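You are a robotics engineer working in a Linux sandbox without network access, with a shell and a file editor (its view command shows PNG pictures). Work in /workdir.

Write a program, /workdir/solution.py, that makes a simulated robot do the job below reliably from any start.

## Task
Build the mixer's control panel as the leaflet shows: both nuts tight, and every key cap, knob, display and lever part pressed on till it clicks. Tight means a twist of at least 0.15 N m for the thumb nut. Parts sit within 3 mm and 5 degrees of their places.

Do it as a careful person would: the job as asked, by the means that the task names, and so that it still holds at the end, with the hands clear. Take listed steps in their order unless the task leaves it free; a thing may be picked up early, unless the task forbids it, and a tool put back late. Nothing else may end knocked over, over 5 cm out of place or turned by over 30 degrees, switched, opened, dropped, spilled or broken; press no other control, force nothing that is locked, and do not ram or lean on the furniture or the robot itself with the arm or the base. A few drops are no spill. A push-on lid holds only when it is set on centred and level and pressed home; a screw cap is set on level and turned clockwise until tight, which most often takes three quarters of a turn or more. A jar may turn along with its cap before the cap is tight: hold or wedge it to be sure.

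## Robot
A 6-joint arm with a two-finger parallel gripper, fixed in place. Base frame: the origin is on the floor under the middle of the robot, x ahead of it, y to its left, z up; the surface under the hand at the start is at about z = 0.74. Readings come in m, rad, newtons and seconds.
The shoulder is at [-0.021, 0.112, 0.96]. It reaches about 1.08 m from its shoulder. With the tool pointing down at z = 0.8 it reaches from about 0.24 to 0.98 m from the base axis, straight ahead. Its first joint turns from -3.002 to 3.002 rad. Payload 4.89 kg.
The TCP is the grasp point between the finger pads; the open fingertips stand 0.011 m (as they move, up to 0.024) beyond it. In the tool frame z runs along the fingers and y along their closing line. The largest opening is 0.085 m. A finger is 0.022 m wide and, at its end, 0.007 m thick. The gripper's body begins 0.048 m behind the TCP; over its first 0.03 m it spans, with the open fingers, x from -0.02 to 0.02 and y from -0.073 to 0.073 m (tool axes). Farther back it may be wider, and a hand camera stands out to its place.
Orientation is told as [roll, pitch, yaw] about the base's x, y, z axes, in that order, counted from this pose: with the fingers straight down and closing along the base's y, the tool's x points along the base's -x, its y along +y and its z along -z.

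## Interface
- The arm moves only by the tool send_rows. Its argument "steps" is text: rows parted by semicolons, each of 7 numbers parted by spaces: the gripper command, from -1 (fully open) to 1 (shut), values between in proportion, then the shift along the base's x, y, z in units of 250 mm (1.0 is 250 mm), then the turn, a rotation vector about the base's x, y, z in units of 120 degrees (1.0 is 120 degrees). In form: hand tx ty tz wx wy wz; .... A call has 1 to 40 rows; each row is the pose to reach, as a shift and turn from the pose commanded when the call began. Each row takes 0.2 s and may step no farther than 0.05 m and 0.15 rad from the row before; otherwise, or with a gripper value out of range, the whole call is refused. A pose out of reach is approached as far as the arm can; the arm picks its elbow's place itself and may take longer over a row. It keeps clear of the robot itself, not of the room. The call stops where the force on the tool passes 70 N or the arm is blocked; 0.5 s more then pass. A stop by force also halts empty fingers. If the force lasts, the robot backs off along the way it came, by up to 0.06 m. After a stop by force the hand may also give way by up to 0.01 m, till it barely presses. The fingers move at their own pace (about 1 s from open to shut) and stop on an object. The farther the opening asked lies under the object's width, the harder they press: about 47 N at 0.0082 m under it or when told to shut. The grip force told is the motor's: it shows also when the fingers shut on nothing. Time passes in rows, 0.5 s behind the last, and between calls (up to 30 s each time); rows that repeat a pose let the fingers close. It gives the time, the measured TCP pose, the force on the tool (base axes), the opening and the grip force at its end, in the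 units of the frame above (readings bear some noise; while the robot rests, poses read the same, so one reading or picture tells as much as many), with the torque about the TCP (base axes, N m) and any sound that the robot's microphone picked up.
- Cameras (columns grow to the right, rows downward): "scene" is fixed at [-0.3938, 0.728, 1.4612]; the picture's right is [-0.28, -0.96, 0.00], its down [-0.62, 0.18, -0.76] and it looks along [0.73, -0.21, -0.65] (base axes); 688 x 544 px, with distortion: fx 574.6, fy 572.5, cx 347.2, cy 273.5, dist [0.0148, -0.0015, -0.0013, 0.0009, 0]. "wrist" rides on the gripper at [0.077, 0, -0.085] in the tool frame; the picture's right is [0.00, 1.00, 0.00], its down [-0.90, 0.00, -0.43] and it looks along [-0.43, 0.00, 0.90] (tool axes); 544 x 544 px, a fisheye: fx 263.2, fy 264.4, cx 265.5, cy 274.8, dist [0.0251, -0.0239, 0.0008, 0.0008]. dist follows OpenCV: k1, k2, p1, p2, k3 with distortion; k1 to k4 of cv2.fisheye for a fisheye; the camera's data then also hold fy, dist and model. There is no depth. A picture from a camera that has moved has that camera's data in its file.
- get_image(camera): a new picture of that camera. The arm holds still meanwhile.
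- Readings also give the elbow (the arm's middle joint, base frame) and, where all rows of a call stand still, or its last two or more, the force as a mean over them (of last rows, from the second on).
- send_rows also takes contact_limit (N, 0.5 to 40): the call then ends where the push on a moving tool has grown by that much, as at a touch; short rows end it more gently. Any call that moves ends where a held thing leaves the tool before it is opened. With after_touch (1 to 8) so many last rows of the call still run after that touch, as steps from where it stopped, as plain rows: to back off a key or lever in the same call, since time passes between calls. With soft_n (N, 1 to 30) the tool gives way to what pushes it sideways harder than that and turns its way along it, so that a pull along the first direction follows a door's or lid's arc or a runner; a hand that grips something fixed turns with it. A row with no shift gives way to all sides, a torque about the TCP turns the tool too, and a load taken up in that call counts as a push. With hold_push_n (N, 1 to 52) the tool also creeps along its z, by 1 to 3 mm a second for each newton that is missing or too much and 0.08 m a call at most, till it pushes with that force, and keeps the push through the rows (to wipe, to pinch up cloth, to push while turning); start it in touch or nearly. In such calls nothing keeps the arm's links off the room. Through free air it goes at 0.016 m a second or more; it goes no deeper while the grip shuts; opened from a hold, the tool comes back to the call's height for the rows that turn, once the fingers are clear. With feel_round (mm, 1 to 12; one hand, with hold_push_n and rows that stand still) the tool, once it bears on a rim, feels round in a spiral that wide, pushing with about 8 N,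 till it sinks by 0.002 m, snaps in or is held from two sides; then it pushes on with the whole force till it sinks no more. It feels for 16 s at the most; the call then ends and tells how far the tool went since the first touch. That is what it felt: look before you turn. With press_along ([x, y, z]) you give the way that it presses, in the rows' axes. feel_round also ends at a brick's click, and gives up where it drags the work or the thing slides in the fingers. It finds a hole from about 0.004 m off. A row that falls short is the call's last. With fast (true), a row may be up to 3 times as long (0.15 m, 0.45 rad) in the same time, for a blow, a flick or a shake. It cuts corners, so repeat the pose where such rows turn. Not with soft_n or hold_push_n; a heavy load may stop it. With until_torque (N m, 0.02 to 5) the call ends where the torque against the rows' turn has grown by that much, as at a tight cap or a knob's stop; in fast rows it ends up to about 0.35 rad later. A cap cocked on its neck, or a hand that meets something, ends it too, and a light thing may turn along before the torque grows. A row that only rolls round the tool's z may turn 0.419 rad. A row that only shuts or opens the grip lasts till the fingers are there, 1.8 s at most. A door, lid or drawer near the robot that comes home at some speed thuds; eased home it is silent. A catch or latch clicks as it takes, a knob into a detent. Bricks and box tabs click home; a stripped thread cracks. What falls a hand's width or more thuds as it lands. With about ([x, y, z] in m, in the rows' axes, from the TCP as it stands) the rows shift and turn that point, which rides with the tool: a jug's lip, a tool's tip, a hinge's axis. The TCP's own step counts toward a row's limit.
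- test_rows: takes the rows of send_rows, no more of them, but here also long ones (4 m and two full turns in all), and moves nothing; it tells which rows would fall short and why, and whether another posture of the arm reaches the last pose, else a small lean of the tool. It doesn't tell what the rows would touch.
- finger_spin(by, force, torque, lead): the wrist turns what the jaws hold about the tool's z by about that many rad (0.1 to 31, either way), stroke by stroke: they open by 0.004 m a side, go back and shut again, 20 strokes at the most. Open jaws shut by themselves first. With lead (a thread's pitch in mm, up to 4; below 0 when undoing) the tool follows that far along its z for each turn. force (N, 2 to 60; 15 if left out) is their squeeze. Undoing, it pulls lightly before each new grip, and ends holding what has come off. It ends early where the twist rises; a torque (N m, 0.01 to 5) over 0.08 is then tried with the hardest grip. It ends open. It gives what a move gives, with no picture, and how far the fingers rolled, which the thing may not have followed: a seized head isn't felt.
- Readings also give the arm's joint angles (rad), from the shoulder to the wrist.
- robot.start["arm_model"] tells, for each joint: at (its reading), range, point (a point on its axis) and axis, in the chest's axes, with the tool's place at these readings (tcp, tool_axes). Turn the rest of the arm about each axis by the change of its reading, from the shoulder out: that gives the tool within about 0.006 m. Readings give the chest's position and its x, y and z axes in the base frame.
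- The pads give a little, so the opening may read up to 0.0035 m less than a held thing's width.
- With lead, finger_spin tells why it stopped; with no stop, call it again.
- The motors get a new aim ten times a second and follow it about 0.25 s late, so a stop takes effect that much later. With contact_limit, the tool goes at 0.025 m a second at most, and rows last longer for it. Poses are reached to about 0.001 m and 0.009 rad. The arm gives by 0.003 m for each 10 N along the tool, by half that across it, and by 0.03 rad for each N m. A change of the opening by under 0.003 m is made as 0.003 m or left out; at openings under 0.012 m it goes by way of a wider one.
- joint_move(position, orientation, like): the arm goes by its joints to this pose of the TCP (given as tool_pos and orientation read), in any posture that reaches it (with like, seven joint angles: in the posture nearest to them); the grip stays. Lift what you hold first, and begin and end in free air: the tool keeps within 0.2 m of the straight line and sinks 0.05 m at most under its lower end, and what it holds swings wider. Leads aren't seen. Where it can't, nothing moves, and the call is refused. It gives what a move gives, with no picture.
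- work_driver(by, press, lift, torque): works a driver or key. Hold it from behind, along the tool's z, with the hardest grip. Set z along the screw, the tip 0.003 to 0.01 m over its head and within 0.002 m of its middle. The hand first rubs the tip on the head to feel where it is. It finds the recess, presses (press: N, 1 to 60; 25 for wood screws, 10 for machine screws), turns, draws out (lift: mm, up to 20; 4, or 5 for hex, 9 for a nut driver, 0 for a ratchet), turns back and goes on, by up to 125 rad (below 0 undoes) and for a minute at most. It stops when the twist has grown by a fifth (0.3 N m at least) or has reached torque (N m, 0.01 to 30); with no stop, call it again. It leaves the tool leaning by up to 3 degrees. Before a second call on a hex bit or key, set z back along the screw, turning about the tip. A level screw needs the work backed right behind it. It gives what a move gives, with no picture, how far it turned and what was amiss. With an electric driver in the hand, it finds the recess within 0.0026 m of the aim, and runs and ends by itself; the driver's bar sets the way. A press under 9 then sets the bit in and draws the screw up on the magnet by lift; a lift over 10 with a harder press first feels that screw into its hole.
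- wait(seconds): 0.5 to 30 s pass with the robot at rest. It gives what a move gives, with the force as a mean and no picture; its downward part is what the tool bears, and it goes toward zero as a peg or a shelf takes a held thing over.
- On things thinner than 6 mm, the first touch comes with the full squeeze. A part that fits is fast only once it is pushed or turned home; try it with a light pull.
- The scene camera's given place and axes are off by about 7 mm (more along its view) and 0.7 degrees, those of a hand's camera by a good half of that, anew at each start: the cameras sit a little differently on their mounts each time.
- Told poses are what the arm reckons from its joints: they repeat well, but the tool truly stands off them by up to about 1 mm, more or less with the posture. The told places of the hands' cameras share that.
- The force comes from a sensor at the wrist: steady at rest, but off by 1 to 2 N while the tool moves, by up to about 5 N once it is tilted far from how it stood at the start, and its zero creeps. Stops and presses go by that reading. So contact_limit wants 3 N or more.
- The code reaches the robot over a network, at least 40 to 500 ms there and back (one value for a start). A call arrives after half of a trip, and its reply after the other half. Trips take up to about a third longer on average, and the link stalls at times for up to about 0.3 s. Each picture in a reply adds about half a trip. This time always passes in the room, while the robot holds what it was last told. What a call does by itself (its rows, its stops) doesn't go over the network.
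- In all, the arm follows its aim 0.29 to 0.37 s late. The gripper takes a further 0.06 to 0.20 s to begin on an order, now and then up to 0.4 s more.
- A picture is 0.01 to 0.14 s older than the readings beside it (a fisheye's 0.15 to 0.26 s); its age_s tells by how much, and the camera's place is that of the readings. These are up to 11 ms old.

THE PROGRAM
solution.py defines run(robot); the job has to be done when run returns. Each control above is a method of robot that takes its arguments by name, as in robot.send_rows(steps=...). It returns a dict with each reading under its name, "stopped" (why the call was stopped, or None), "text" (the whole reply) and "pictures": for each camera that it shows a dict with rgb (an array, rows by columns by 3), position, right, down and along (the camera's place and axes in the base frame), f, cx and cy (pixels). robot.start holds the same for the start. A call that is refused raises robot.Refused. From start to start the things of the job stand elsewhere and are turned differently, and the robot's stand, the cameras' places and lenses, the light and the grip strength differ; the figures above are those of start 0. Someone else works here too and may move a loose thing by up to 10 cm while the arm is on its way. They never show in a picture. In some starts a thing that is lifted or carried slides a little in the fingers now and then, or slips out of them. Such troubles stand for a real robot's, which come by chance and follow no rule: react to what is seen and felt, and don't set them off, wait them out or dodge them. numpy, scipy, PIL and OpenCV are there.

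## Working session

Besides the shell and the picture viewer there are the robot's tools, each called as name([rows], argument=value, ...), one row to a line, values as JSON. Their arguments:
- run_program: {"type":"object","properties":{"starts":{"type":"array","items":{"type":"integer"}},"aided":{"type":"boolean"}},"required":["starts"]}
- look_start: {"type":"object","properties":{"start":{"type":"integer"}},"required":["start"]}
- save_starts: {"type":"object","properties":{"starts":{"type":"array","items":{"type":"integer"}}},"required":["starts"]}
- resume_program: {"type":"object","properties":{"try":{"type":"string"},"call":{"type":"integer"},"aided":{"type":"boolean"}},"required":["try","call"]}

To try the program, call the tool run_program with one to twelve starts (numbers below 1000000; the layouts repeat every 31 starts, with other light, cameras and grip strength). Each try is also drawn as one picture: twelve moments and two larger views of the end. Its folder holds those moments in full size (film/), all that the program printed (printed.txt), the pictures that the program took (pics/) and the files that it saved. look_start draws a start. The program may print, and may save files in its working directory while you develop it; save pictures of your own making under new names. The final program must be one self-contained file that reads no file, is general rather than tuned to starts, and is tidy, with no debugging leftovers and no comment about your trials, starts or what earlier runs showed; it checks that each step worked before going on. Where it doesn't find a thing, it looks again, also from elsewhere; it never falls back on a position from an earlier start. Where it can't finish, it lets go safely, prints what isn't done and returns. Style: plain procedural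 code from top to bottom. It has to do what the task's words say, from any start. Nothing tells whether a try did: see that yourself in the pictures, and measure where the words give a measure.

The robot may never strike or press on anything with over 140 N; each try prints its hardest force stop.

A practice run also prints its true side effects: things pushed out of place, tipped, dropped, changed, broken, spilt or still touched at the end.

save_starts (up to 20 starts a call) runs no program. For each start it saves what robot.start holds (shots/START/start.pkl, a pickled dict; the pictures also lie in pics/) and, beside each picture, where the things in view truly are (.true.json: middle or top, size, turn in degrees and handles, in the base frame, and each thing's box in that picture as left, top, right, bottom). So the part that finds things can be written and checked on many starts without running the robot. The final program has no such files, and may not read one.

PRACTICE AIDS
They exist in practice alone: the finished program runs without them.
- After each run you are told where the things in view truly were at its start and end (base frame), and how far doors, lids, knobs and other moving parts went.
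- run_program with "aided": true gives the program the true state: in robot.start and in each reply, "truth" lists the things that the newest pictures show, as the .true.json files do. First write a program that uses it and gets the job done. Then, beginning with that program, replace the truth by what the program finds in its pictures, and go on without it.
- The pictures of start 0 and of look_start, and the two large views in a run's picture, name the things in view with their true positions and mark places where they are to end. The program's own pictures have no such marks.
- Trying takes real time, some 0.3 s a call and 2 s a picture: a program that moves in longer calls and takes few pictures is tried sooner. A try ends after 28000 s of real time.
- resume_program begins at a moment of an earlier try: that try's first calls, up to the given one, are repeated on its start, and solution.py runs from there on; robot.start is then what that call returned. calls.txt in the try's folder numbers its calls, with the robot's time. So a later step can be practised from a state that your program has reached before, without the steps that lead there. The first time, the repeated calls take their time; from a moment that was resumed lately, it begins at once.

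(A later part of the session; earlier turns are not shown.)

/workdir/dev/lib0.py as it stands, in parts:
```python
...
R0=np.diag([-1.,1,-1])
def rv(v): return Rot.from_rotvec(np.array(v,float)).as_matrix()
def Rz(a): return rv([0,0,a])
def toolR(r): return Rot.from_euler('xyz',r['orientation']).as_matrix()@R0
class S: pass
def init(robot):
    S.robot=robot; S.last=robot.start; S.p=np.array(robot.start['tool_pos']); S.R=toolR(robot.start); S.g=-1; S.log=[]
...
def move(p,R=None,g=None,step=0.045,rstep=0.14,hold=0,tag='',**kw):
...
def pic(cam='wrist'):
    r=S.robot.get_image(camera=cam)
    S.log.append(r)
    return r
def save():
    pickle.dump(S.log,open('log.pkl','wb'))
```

View /workdir/tmp/leaf.png

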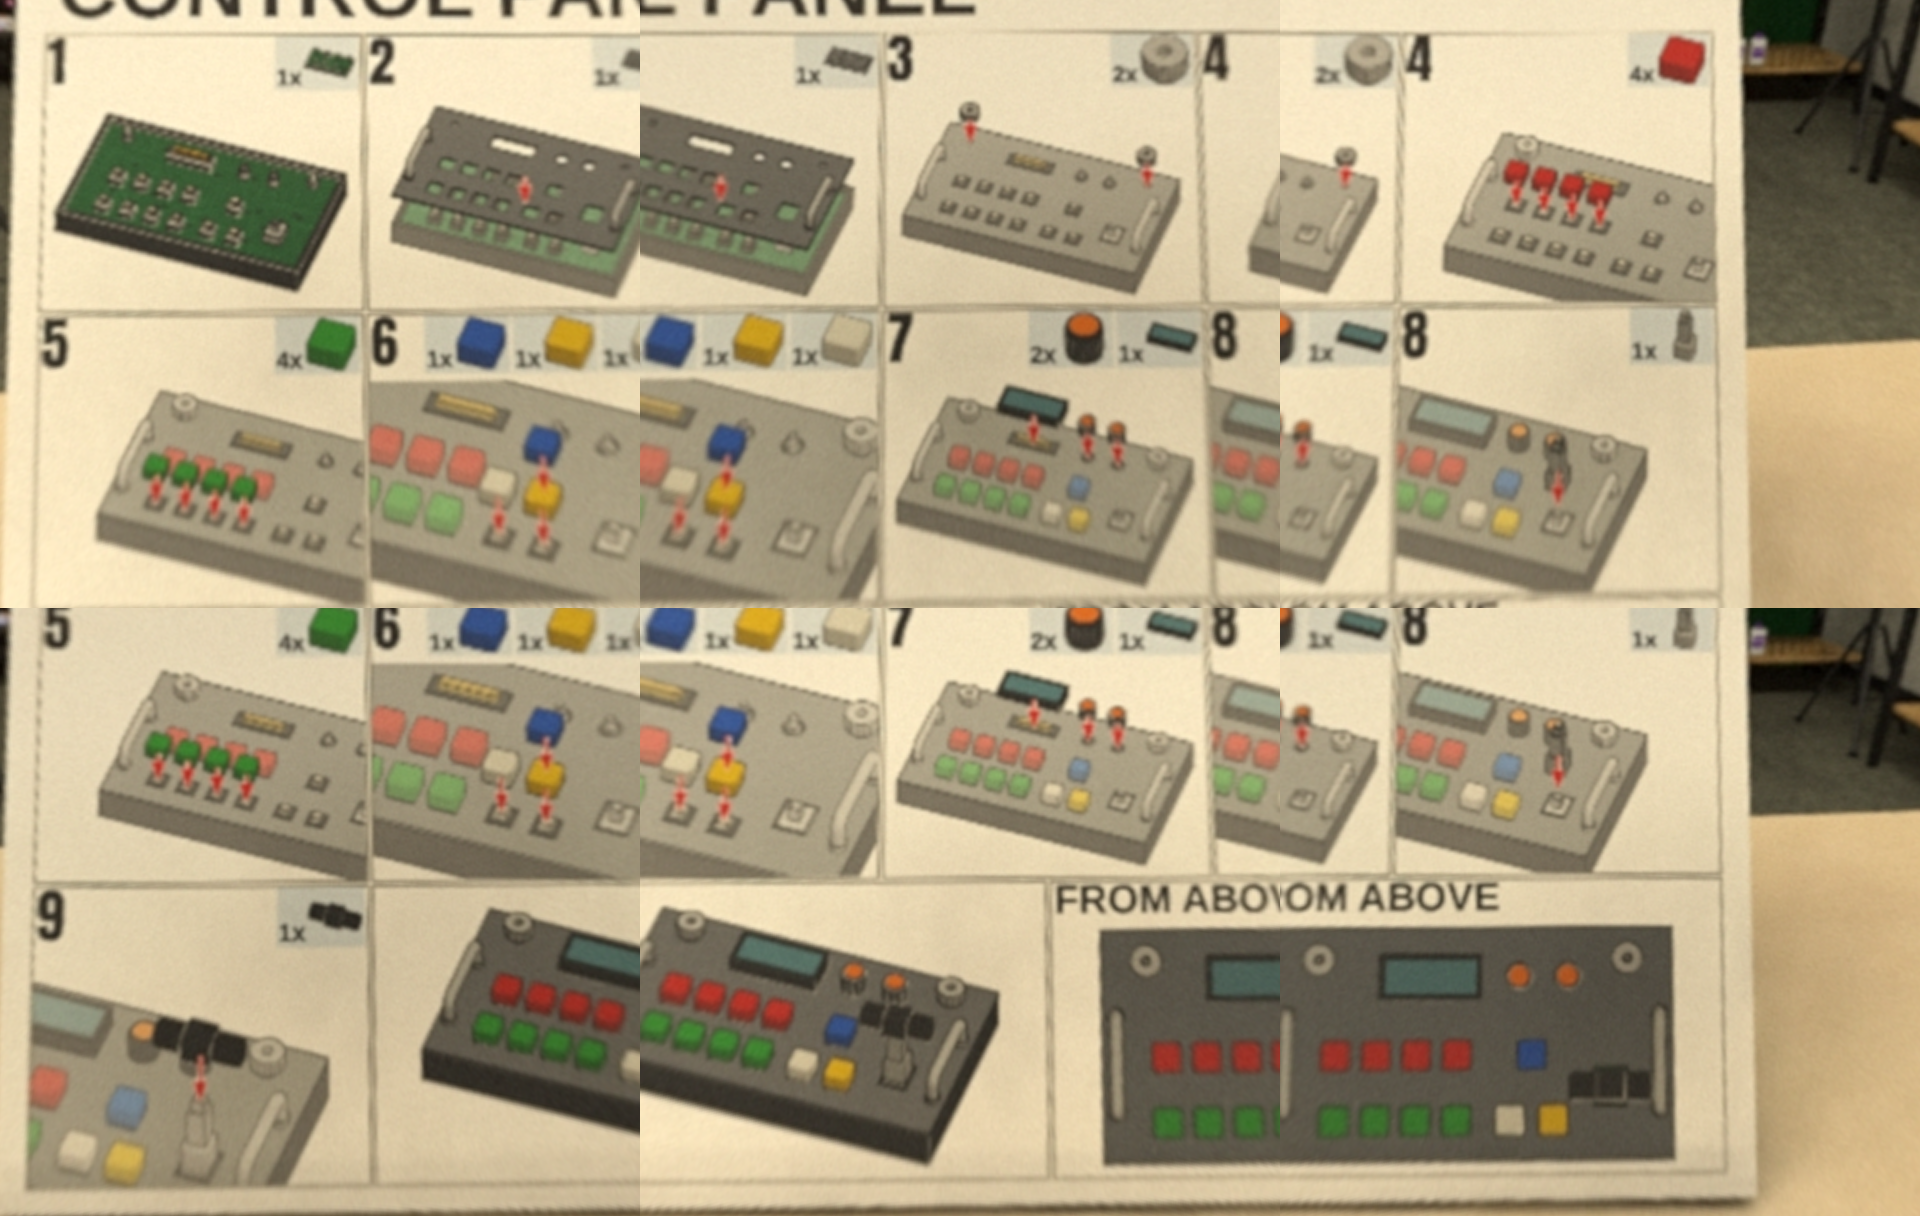

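View /workdir/runs/004_start0/film.png

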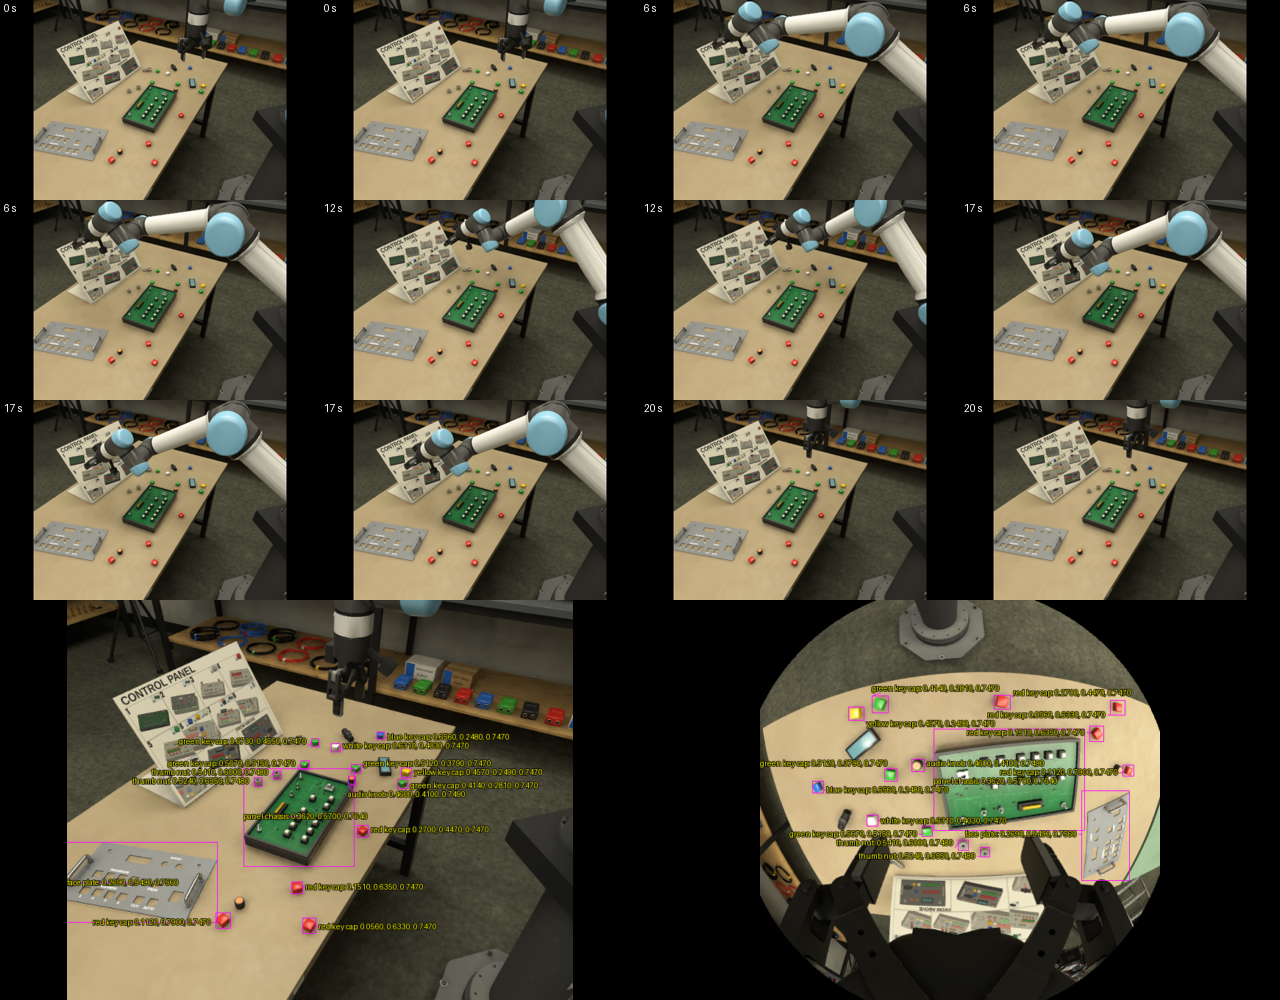

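```bash
cd /workdir; cat >> dev/lib0.py <<'E'
CAM=np.array([0.077,0,-0.085])
def look(t,dist,yaw,tilt=0,ray=0.2,tag=''):
    R=Rz(np.radians(yaw))@rv([0,-np.radians(tilt),0])@R0
    d=R@np.array([-np.sin(ray),0,np.cos(ray)])
    p=np.array(t)-d*dist-R@CAM
    if np.linalg.norm((p-S.p)[:2])>0.1 or True:
        move([S.p[0],S.p[1],max(S.p[2],0.84)]); move([p[0],p[1],max(p[2],0.84)],R)
    move(p,R,hold=2)
    r=pic(); r['pose']=S.last; r['tag']=tag; r['target']=np.array(t)
    return r
E
cat > dev/e2.py <<'E'
def run(robot):
    init(robot)
    C=np.array([0.362,0.57,0.77]); Q=Rz(np.radians(-40))
    for y in (50,140,-40,-100): look(C,0.22,y,tag='ch')
    for x in (-.08,0,.08):
        for y in (-.04,.045):
            look(C+Q@[x,y,0],0.135,50,tag='chc')
    for x,y in ((.1,-.035),(.1,.055),(-.03,.055),(-.1,.06),(-.05,-.05)):
        look(C+Q@[x,y,0],0.15,50,tilt=35,ray=0.3,tag='cho')
    P=np.array([0.269,0.949,0.745])
    look(P,0.22,75,tilt=10,tag='pl')
    look(P+[-.055,-.11,0],0.15,75,tilt=0,tag='pl')
    look(P+[-.055,-.11,0.01],0.17,150,tilt=35,tag='pl')
    for n,t in (('knob',[0.15048691,0.74323716,0.748]),('cap',[.151,.635,.747]),('nut',[.541,.6,.748]),('stem',[0.71869069,0.4968864,0.748]),('grip',[0.69626146,0.32691798,0.748]),('disp',[0.50661218,0.27771681,0.748])):
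        a=np.degrees(np.arctan2(t[1],t[0]))
        look(t,0.125,a,tag=n)
        look(t,0.14,a-30,tilt=35,ray=0.35,tag=n)
        if n in('stem','grip','disp'):
            look(t,0.14,a-100,tilt=35,ray=0.35,tag=n)
            look(t,0.14,a+40,tilt=35,ray=0.35,tag=n)
    move([0.4,0.45,1.02],Rz(.7)@R0)
    save()
E
cat dev/lib0.py dev/e2.py > solution.py; sed -i "s/    print(tag,'|',r\['text'\].replace('\\\\n',' ; '))/    print(tag,'|',r['time'],r['tool_pos'],r['orientation'],'F',r['wrist_force'],'M',r['moment'],'w',r['grip_width'],r['finger_force'],r['stopped'],{k:v for k,v in r.items() if k not in KNOWN})/" dev/lib0.py; cat >> dev/lib0.py <<'E'
KNOWN=['stopped', 'text', 'time', 'tool_pos', 'orientation', 'wrist_force', 'moment', 'grip_width', 'finger_force', 'joint angles', 'elbow', "joints allow a turn about the tool's z of", 'chest position', 'chest axes', 'truth', 'pictures']
E
cat dev/lib0.py dev/e2.py > solution.py; grep -n "print" solution.py
```

```text
12:    print(tag,'|',r['time'],r['tool_pos'],r['orientation'],'F',r['wrist_force'],'M',r['moment'],'w',r['grip_width'],r['finger_force'],r['stopped'],{k:v for k,v in r.items() if k not in KNOWN})
```

run_program(starts=[0])

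```text
start 0: the program ran to its end; ended at 193 s after 145 calls; force stops 0; side effects: none; picture: runs/005_start0/film.png
truly, at the start (base frame, m): panel chassis middle [0.362, 0.57, 0.764], turned -40.0 degrees; face plate middle [0.269, 0.949, 0.756], turned -117.0 degrees; thumb nut middle [0.541, 0.6, 0.748], turned -76.0 degrees; thumb nut middle [0.524, 0.655, 0.748], turned -71.0 degrees; red key cap middle [0.056, 0.633, 0.747], turned 42.0 degrees; red key cap middle [0.27, 0.447, 0.747], turned 120.0 degrees; red key cap middle [0.151, 0.635, 0.747], turned 89.0 degrees; red key cap middle [0.112, 0.79, 0.747], turned 123.0 degrees; green key cap middle [0.414, 0.281, 0.747], turned -167.0 degrees; green key cap middle [0.673, 0.455, 0.747], turned 90.0 degrees; green key cap middle [0.512, 0.379, 0.747], turned 119.0 degrees; green key cap middle [0.567, 0.515, 0.747], turned 45.0 degrees; white key cap middle [0.631, 0.403, 0.747], turned 46.0 degrees; yellow key cap middle [0.457, 0.249, 0.747], turned -142.0 degrees; blue key cap middle [0.656, 0.248, 0.747], turned -125.0 degrees; audio knob middle [0.46, 0.41, 0.749], turned 94.0 degrees
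truly, at the end (base frame, m): panel chassis middle [0.362, 0.57, 0.764], turned -40.0 degrees; face plate middle [0.269, 0.949, 0.756], turned -117.0 degrees; thumb nut middle [0.541, 0.6, 0.748], turned -76.0 degrees; thumb nut middle [0.524, 0.655, 0.748], turned -71.0 degrees; red key cap middle [0.056, 0.633, 0.747], turned 42.0 degrees; red key cap middle [0.27, 0.447, 0.747], turned 120.0 degrees; red key cap middle [0.151, 0.635, 0.747], turned 89.0 degrees; red key cap middle [0.112, 0.79, 0.747], turned 123.0 degrees; green key cap middle [0.414, 0.281, 0.747], turned -167.0 degrees; green key cap middle [0.673, 0.455, 0.747], turned 90.0 degrees; green key cap middle [0.512, 0.379, 0.747], turned 119.0 degrees; green key cap middle [0.567, 0.515, 0.747], turned 45.0 degrees; white key cap middle [0.631, 0.403, 0.747], turned 46.0 degrees; yellow key cap middle [0.457, 0.249, 0.747], turned -142.0 degrees; blue key cap middle [0.656, 0.248, 0.747], turned -125.0 degrees; audio knob middle [0.46, 0.41, 0.749], turned 94.0 degrees
4  ] | 161.5 [0.696, 0.3083, 0.8382] [0.011, -0.635, -1.33] F [1.3, -0.6, 1.9] M [0.19, 0.22, -0.1] w 0.0851 0.1 None {}
 move [0.695  0.3243 0.84  ] | 165.9 [0.696, 0.3029, 0.8384] [0.005, -0.637, 1.117] F [-1.5, -0.4, -1.2] M [0.14, -0.23, -0.11] w 0.0851 0.1 None {}
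 move [0.695  0.3243 0.8027] | 167.4 [0.6952, 0.303, 0.8004] [0.005, -0.637, 1.115] F [-0.9, -0.3, -0.7] M [0.09, -0.16, -0.06] w 0.0851 0.0 None {'mean force': [-1.05, -0.19, -0.64]}
 move [0.695  0.3243 0.84  ] | 168.8 [0.6954, 0.3032, 0.8382] [0.005, -0.637, 1.115] F [-1.3, 0.0, -0.7] M [0.07, -0.18, -0.11] w 0.0851 0.2 None {}
 move [0.5524 0.3028 0.84  ] | 171.0 [0.5528, 0.2817, 0.8386] [-0.014, -0.028, 0.482] F [0.3, 0.2, 0.2] M [-0.02, 0.04, -0.01] w 0.0851 0.0 None {}
 move [0.5524 0.3028 0.7855] | 172.7 [0.5527, 0.2818, 0.7834] [-0.012, -0.026, 0.484] F [0.4, 0.1, 0.1] M [-0.02, 0.07, 0.01] w 0.0851 0.1 None {'mean force': [0.29, 0.2, -0.13]}
 move [0.5524 0.3028 0.84  ] | 174.2 [0.5525, 0.2815, 0.8381] [-0.012, -0.028, 0.484] F [0.7, 0.0, -0.4] M [-0.01, 0.11, -0.01] w 0.0851 0.0 None {}
 move [0.5037 0.2778 0.84  ] | 176.2 [0.5043, 0.2558, 0.8376] [0.014, -0.632, -0.056] F [-0.3, 0.4, 1.9] M [-0.05, 0.12, -0.03] w 0.0851 0.0 None {}
 move [0.5037 0.2778 0.8027] | 177.7 [0.5036, 0.2563, 0.8003] [0.009, -0.635, -0.052] F [-0.2, -0.6, 1.3] M [0.07, 0.08, 0.07] w 0.0851 0.1 None {'mean force': [0.11, -0.35, 1.3]}
 move [0.5037 0.2778 0.84  ] | 179.0 [0.5042, 0.2563, 0.8378] [0.007, -0.635, -0.052] F [0.2, -0.6, 1.2] M [0.06, 0.13, 0.03] w 0.0851 0.1 None {}
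 move [0.5057 0.2805 0.84  ] | 181.7 [0.5066, 0.2595, 0.8381] [0.009, -0.637, -1.276] F [1.1, -0.3, 2.2] M [0.18, 0.2, -0.07] w 0.0851 0.1 None {}
 move [0.5057 0.2805 0.8027] | 183.1 [0.5062, 0.2589, 0.8004] [0.007, -0.635, -1.272] F [1.9, -0.2, 1.9] M [0.14, 0.28, -0.13] w 0.0851 0.1 None {'mean force': [2.02, 0.0, 1.51]}
 move [0.5057 0.2805 0.84  ] | 184.4 [0.5063, 0.259, 0.8384] [0.009, -0.635, -1.272] F [1.8, -0.4, 1.3] M [0.12, 0.25, -0.14] w 0.0851 0.0 None {}
 move [0.5056 0.275  0.84  ] | 188.9 [0.5057, 0.2542, 0.8386] [0.005, -0.635, 1.171] F [-1.0, 0.0, -0.9] M [0.08, -0.16, -0.1] w 0.0851 0.0 None {}
 move [0.5056 0.275  0.8027] | 190.3 [0.5062, 0.2542, 0.8006] [0.005, -0.635, 1.169] F [-1.0, 0.2, -0.6] M [0.04, -0.16, -0.09] w 0.0851 0.2 None {'mean force': [-0.74, 0.13, -1.06]}
 move [0.4  0.45 1.02] | 193.0 [0.4003, 0.429, 1.0183] [-0.01, -0.024, 0.681] F [0.3, -0.4, -0.2] M [0.06, 0.05, -0.01] w 0.0851 0.2 None {}
```

```bash
cd /workdir; python3 - <<'E'
import re,numpy as np
prev=np.zeros(3)
for l in open('runs/005_start0/printed.txt'):
    m=re.match(r'.*move \[(.*?)\] \| (\S+) \[(.*?)\] \[(.*?)\](.*)',l)
    if not m: print(l); continue
    a=np.array(m[1].split(),float); b=np.array(m[3].split(','),float)
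    e=(b-a)*1000
    if np.linalg.norm(e-prev)>1.2 or 'None' not in l: print(m[2],a,e.round(1),m[4],m[5][-100:])
    prev=e
E
cat > tmp/crop.py <<'E'
import pickle,cv2,numpy as np,sys
def proj(p,X):
    d=X-p['position']; x=d@p['right'];y=d@p['down'];z=d@p['along']
    r=np.hypot(x,y)+1e-12;th=np.arctan2(r,z);k=p['dist']
    td=th*(1+k[0]*th**2+k[1]*th**4+k[2]*th**6+k[3]*th**8)
    return (p['cx']+p['f']*td*x/r).astype('f4'),(p['cy']+p['fy']*td*y/r).astype('f4')
def persp(p,t,half,n):
    d=t-p['position'];D=np.linalg.norm(d);d=d/D
    r=-(p['right']-d*(p['right']@d));r/=np.linalg.norm(r);dn=np.cross(d,r)
    X,Y=np.meshgrid(np.linspace(-half,half,n),np.linspace(-half,half,n))
    return cv2.remap(p['rgb'][:,:,::-1],*proj(p,t+X[...,None]*r+Y[...,None]*dn),cv2.INTER_CUBIC)
def grid(ims,c):
    ims=list(ims)
    while len(ims)%c: ims.append(np.zeros_like(ims[0]))
    return np.vstack([np.hstack(ims[i:i+c]) for i in range(0,len(ims),c)])
if __name__=='__main__':
    L=pickle.load(open('runs/005_start0/log.pkl','rb'))
    cv2.imwrite('tmp/a.png',grid([persp(r['pictures']['wrist'],r['target'],.06,600) for r in L if r['tag']=='cho']+[persp(L[0]['pictures']['wrist'],L[0]['target'],.16,600)],3))
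    cv2.imwrite('tmp/b.png',grid([persp(r['pictures']['wrist'],r['target'],.042,320) for r in L if r['tag'] in('knob','cap','nut','stem','grip','disp')],6))
E
python3 tmp/crop.py
```

```text
77.8 [0.2716 0.9588 0.8794] [  0.  -21.9  -2.3] -0.009, -0.197, 1.288 rm can': 'row 9 (row 9: joint 3 at its end (1 is at the shoulder); short by 0.021 m and 0.035 rad)'}
```

View /workdir/tmp/a.png

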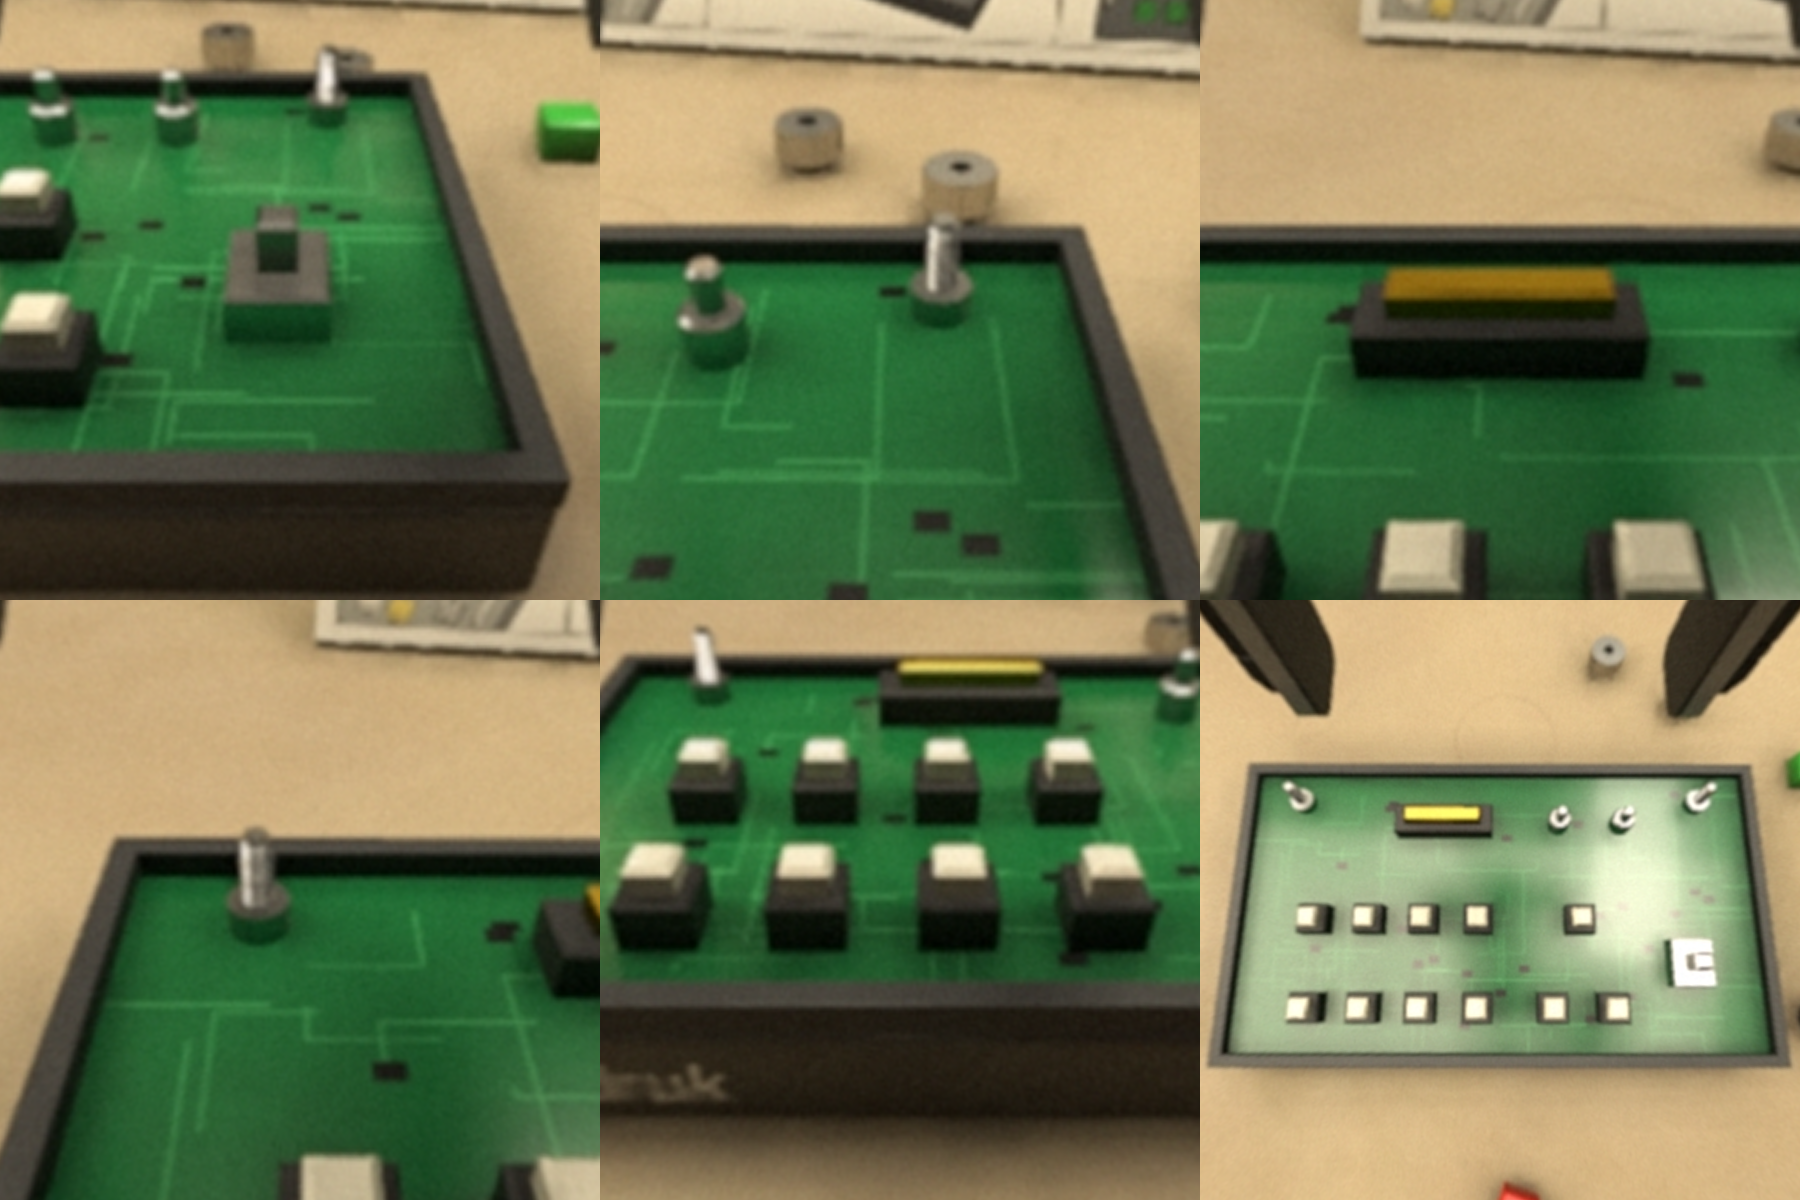

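View /workdir/tmp/b.png

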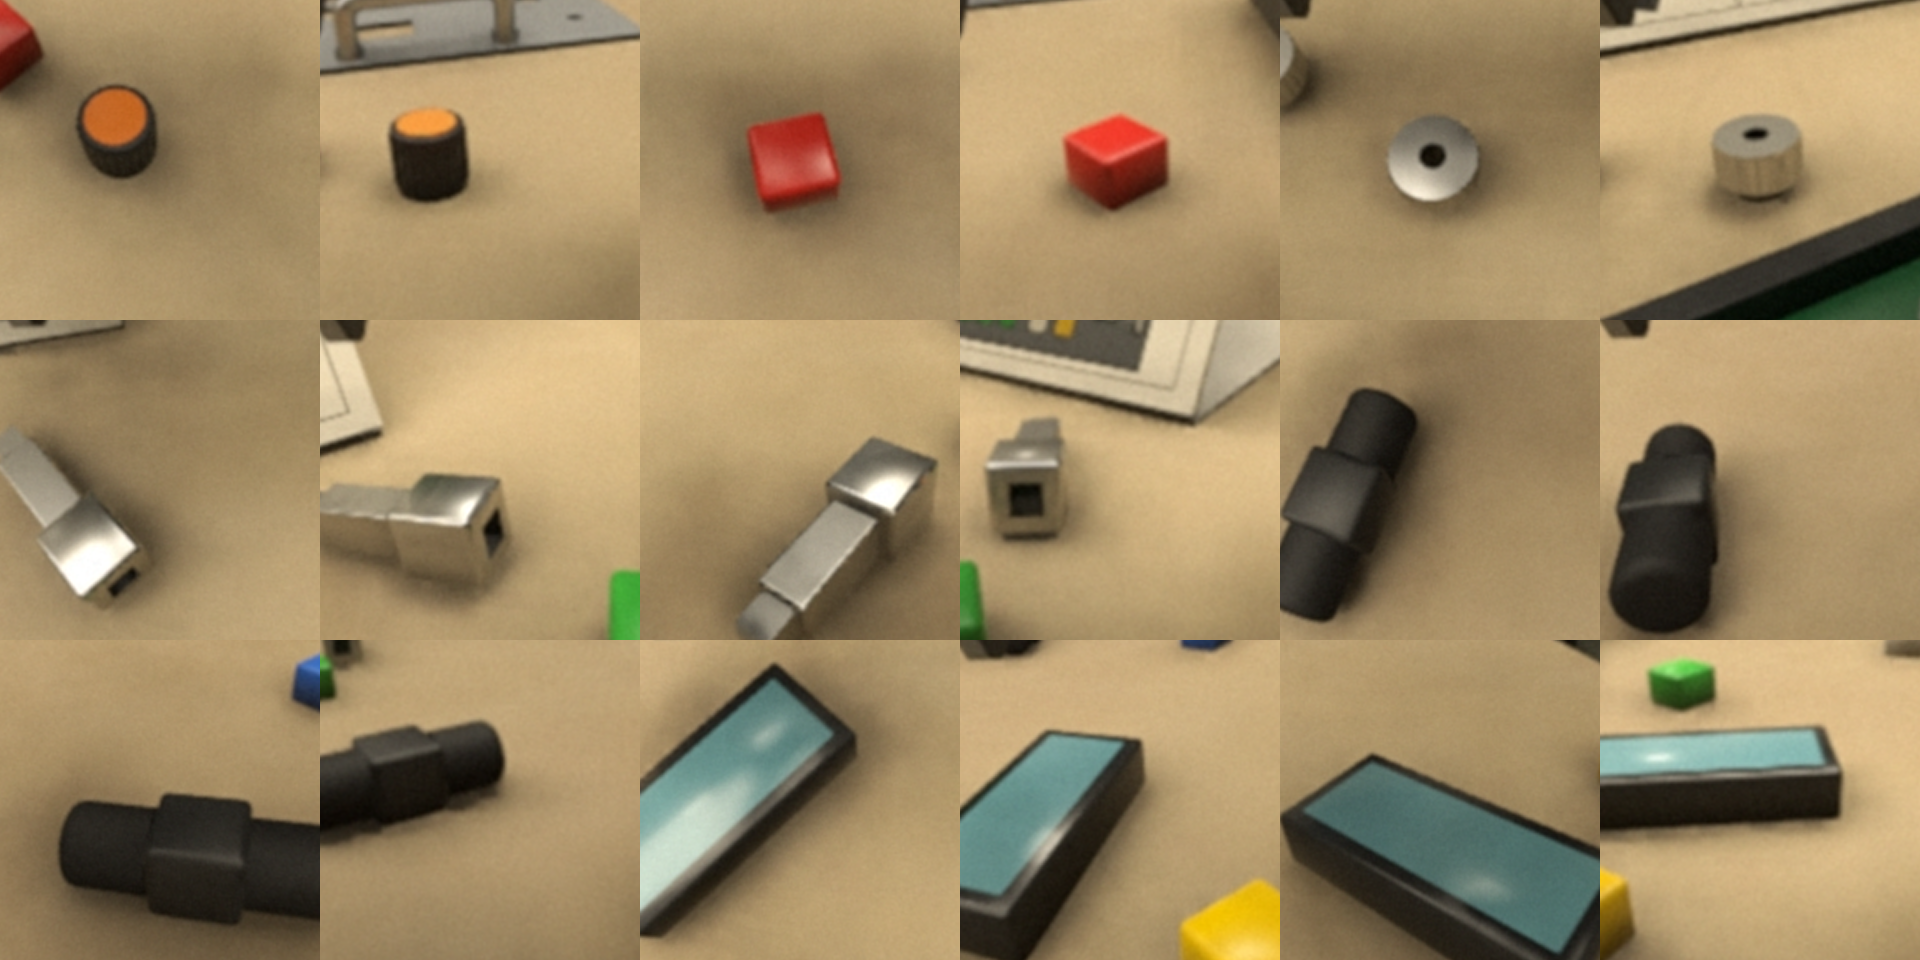

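```bash
cd /workdir; cat > tmp/c1.py <<'E'
import pickle,cv2,numpy as np,sys
sys.path.insert(0,'tmp'); sys.path.insert(0,'dev')
from crop import *
from lib0 import *
L=pickle.load(open('runs/005_start0/log.pkl','rb'))
for r in L[:12]:
    p=r['pictures']['wrist']; R=toolR(r['pose']); t=np.array(r['pose']['tool_pos'])
    Rc=np.stack([p['right'],p['down'],p['along']],1)
    print((R.T@(p['position']-t)*1000).round(2), Rot.from_matrix(R.T@Rc).as_rotvec().round(4), np.abs(Rc.T@Rc-np.eye(3)).max().round(5), p['age_s'])
print(R.T@Rc)
print(L[0]['pose']['text'])
C=np.array([0.362,0.57,0.774]); Q=Rz(np.radians(-40))
X,Y=np.meshgrid(np.arange(-600,600)*.00025,-np.arange(-360,360)*.00025)
W=C+np.stack([X,Y,0*X],-1)@Q.T
ims=[cv2.remap(L[i]['pictures']['wrist']['rgb'][:,:,::-1],*proj(L[i]['pictures']['wrist'],W),cv2.INTER_CUBIC) for i in (0,3)]
P=np.array([0.269,0.949,0.742]); Q=Rz(np.radians(-117))
W=P+np.stack([X,Y,0*X],-1)@Q.T
ims+=[cv2.remap(L[i]['pictures']['wrist']['rgb'][:,:,::-1],*proj(L[i]['pictures']['wrist'],W),cv2.INTER_CUBIC) for i in (15,16)]
cv2.imwrite('tmp/a.png',cv2.resize(grid(ims,2),None,fx=.75,fy=.75,interpolation=cv2.INTER_AREA))
E
python3 tmp/c1.py
```

```text
[ 77.67   0.42 -86.11] [-0.346  -0.3462  1.5435] 6e-05 0.225
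[ 76.77   1.   -85.91] [-0.3492 -0.3475  1.5424] 0.00015 0.221
[ 76.78  -1.04 -85.6 ] [-0.3483 -0.3509  1.542 ] 0.00011 0.237
[ 75.83  -0.75 -85.75] [-0.3503 -0.3514  1.5435] 7e-05 0.237
[ 77.81   0.31 -85.69] [-0.3477 -0.3484  1.542 ] 0.00021 0.233
[ 7.767e+01 -4.000e-02 -8.594e+01] [-0.3461 -0.3472  1.5431] 8e-05 0.22
[ 77.95   0.4  -85.69] [-0.3476 -0.3487  1.5429] 8e-05 0.246
[ 77.58   0.17 -86.15] [-0.3462 -0.3467  1.5433] 8e-05 0.233
[ 77.58   0.17 -85.75] [-0.3461 -0.3471  1.5432] 9e-05 0.249
[ 77.73   0.1  -86.15] [-0.3461 -0.3467  1.5423] 0.00012 0.245
[ 76.58   0.47 -86.26] [-0.3444 -0.3475  1.542 ] 0.00021 0.219
[ 7.675e+01 -4.000e-02 -8.613e+01] [-0.346  -0.3477  1.5422] 0.0001 0.228
[[ 3.53793451e-04 -9.03803968e-01 -4.28037377e-01]
 [ 9.99949425e-01  8.49992449e-04 -8.22500765e-04]
 [ 1.16325140e-03 -4.28049803e-01  9.03739280e-01]]
time: 4.7
tool_pos: [0.3835, 0.5955, 0.9003]
orientation: [-0.002, -0.004, 0.871]
wrist_force: [0.5, 0.1, -0.3]
mean force: [0.42, -0.22, -0.18]
moment: [-0.02, 0.08, 0.0]
grip_width: 0.0851
finger_force: 0.1
joint angles: [0.874, 0.536, 0.0, 1.52, 2.059, 1.573, 0.003]
elbow: [0.1941, 0.1707, 1.3251]
joints allow a turn about the tool's z of: [2.967, -2.967]
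chest position: [0.0001, -0.0001, 0.96]
chest axes: [[1.0, 0.0, 0.0], [0.0, 1.0, 0.0], [0.0, 0.0, 1.0]]
```

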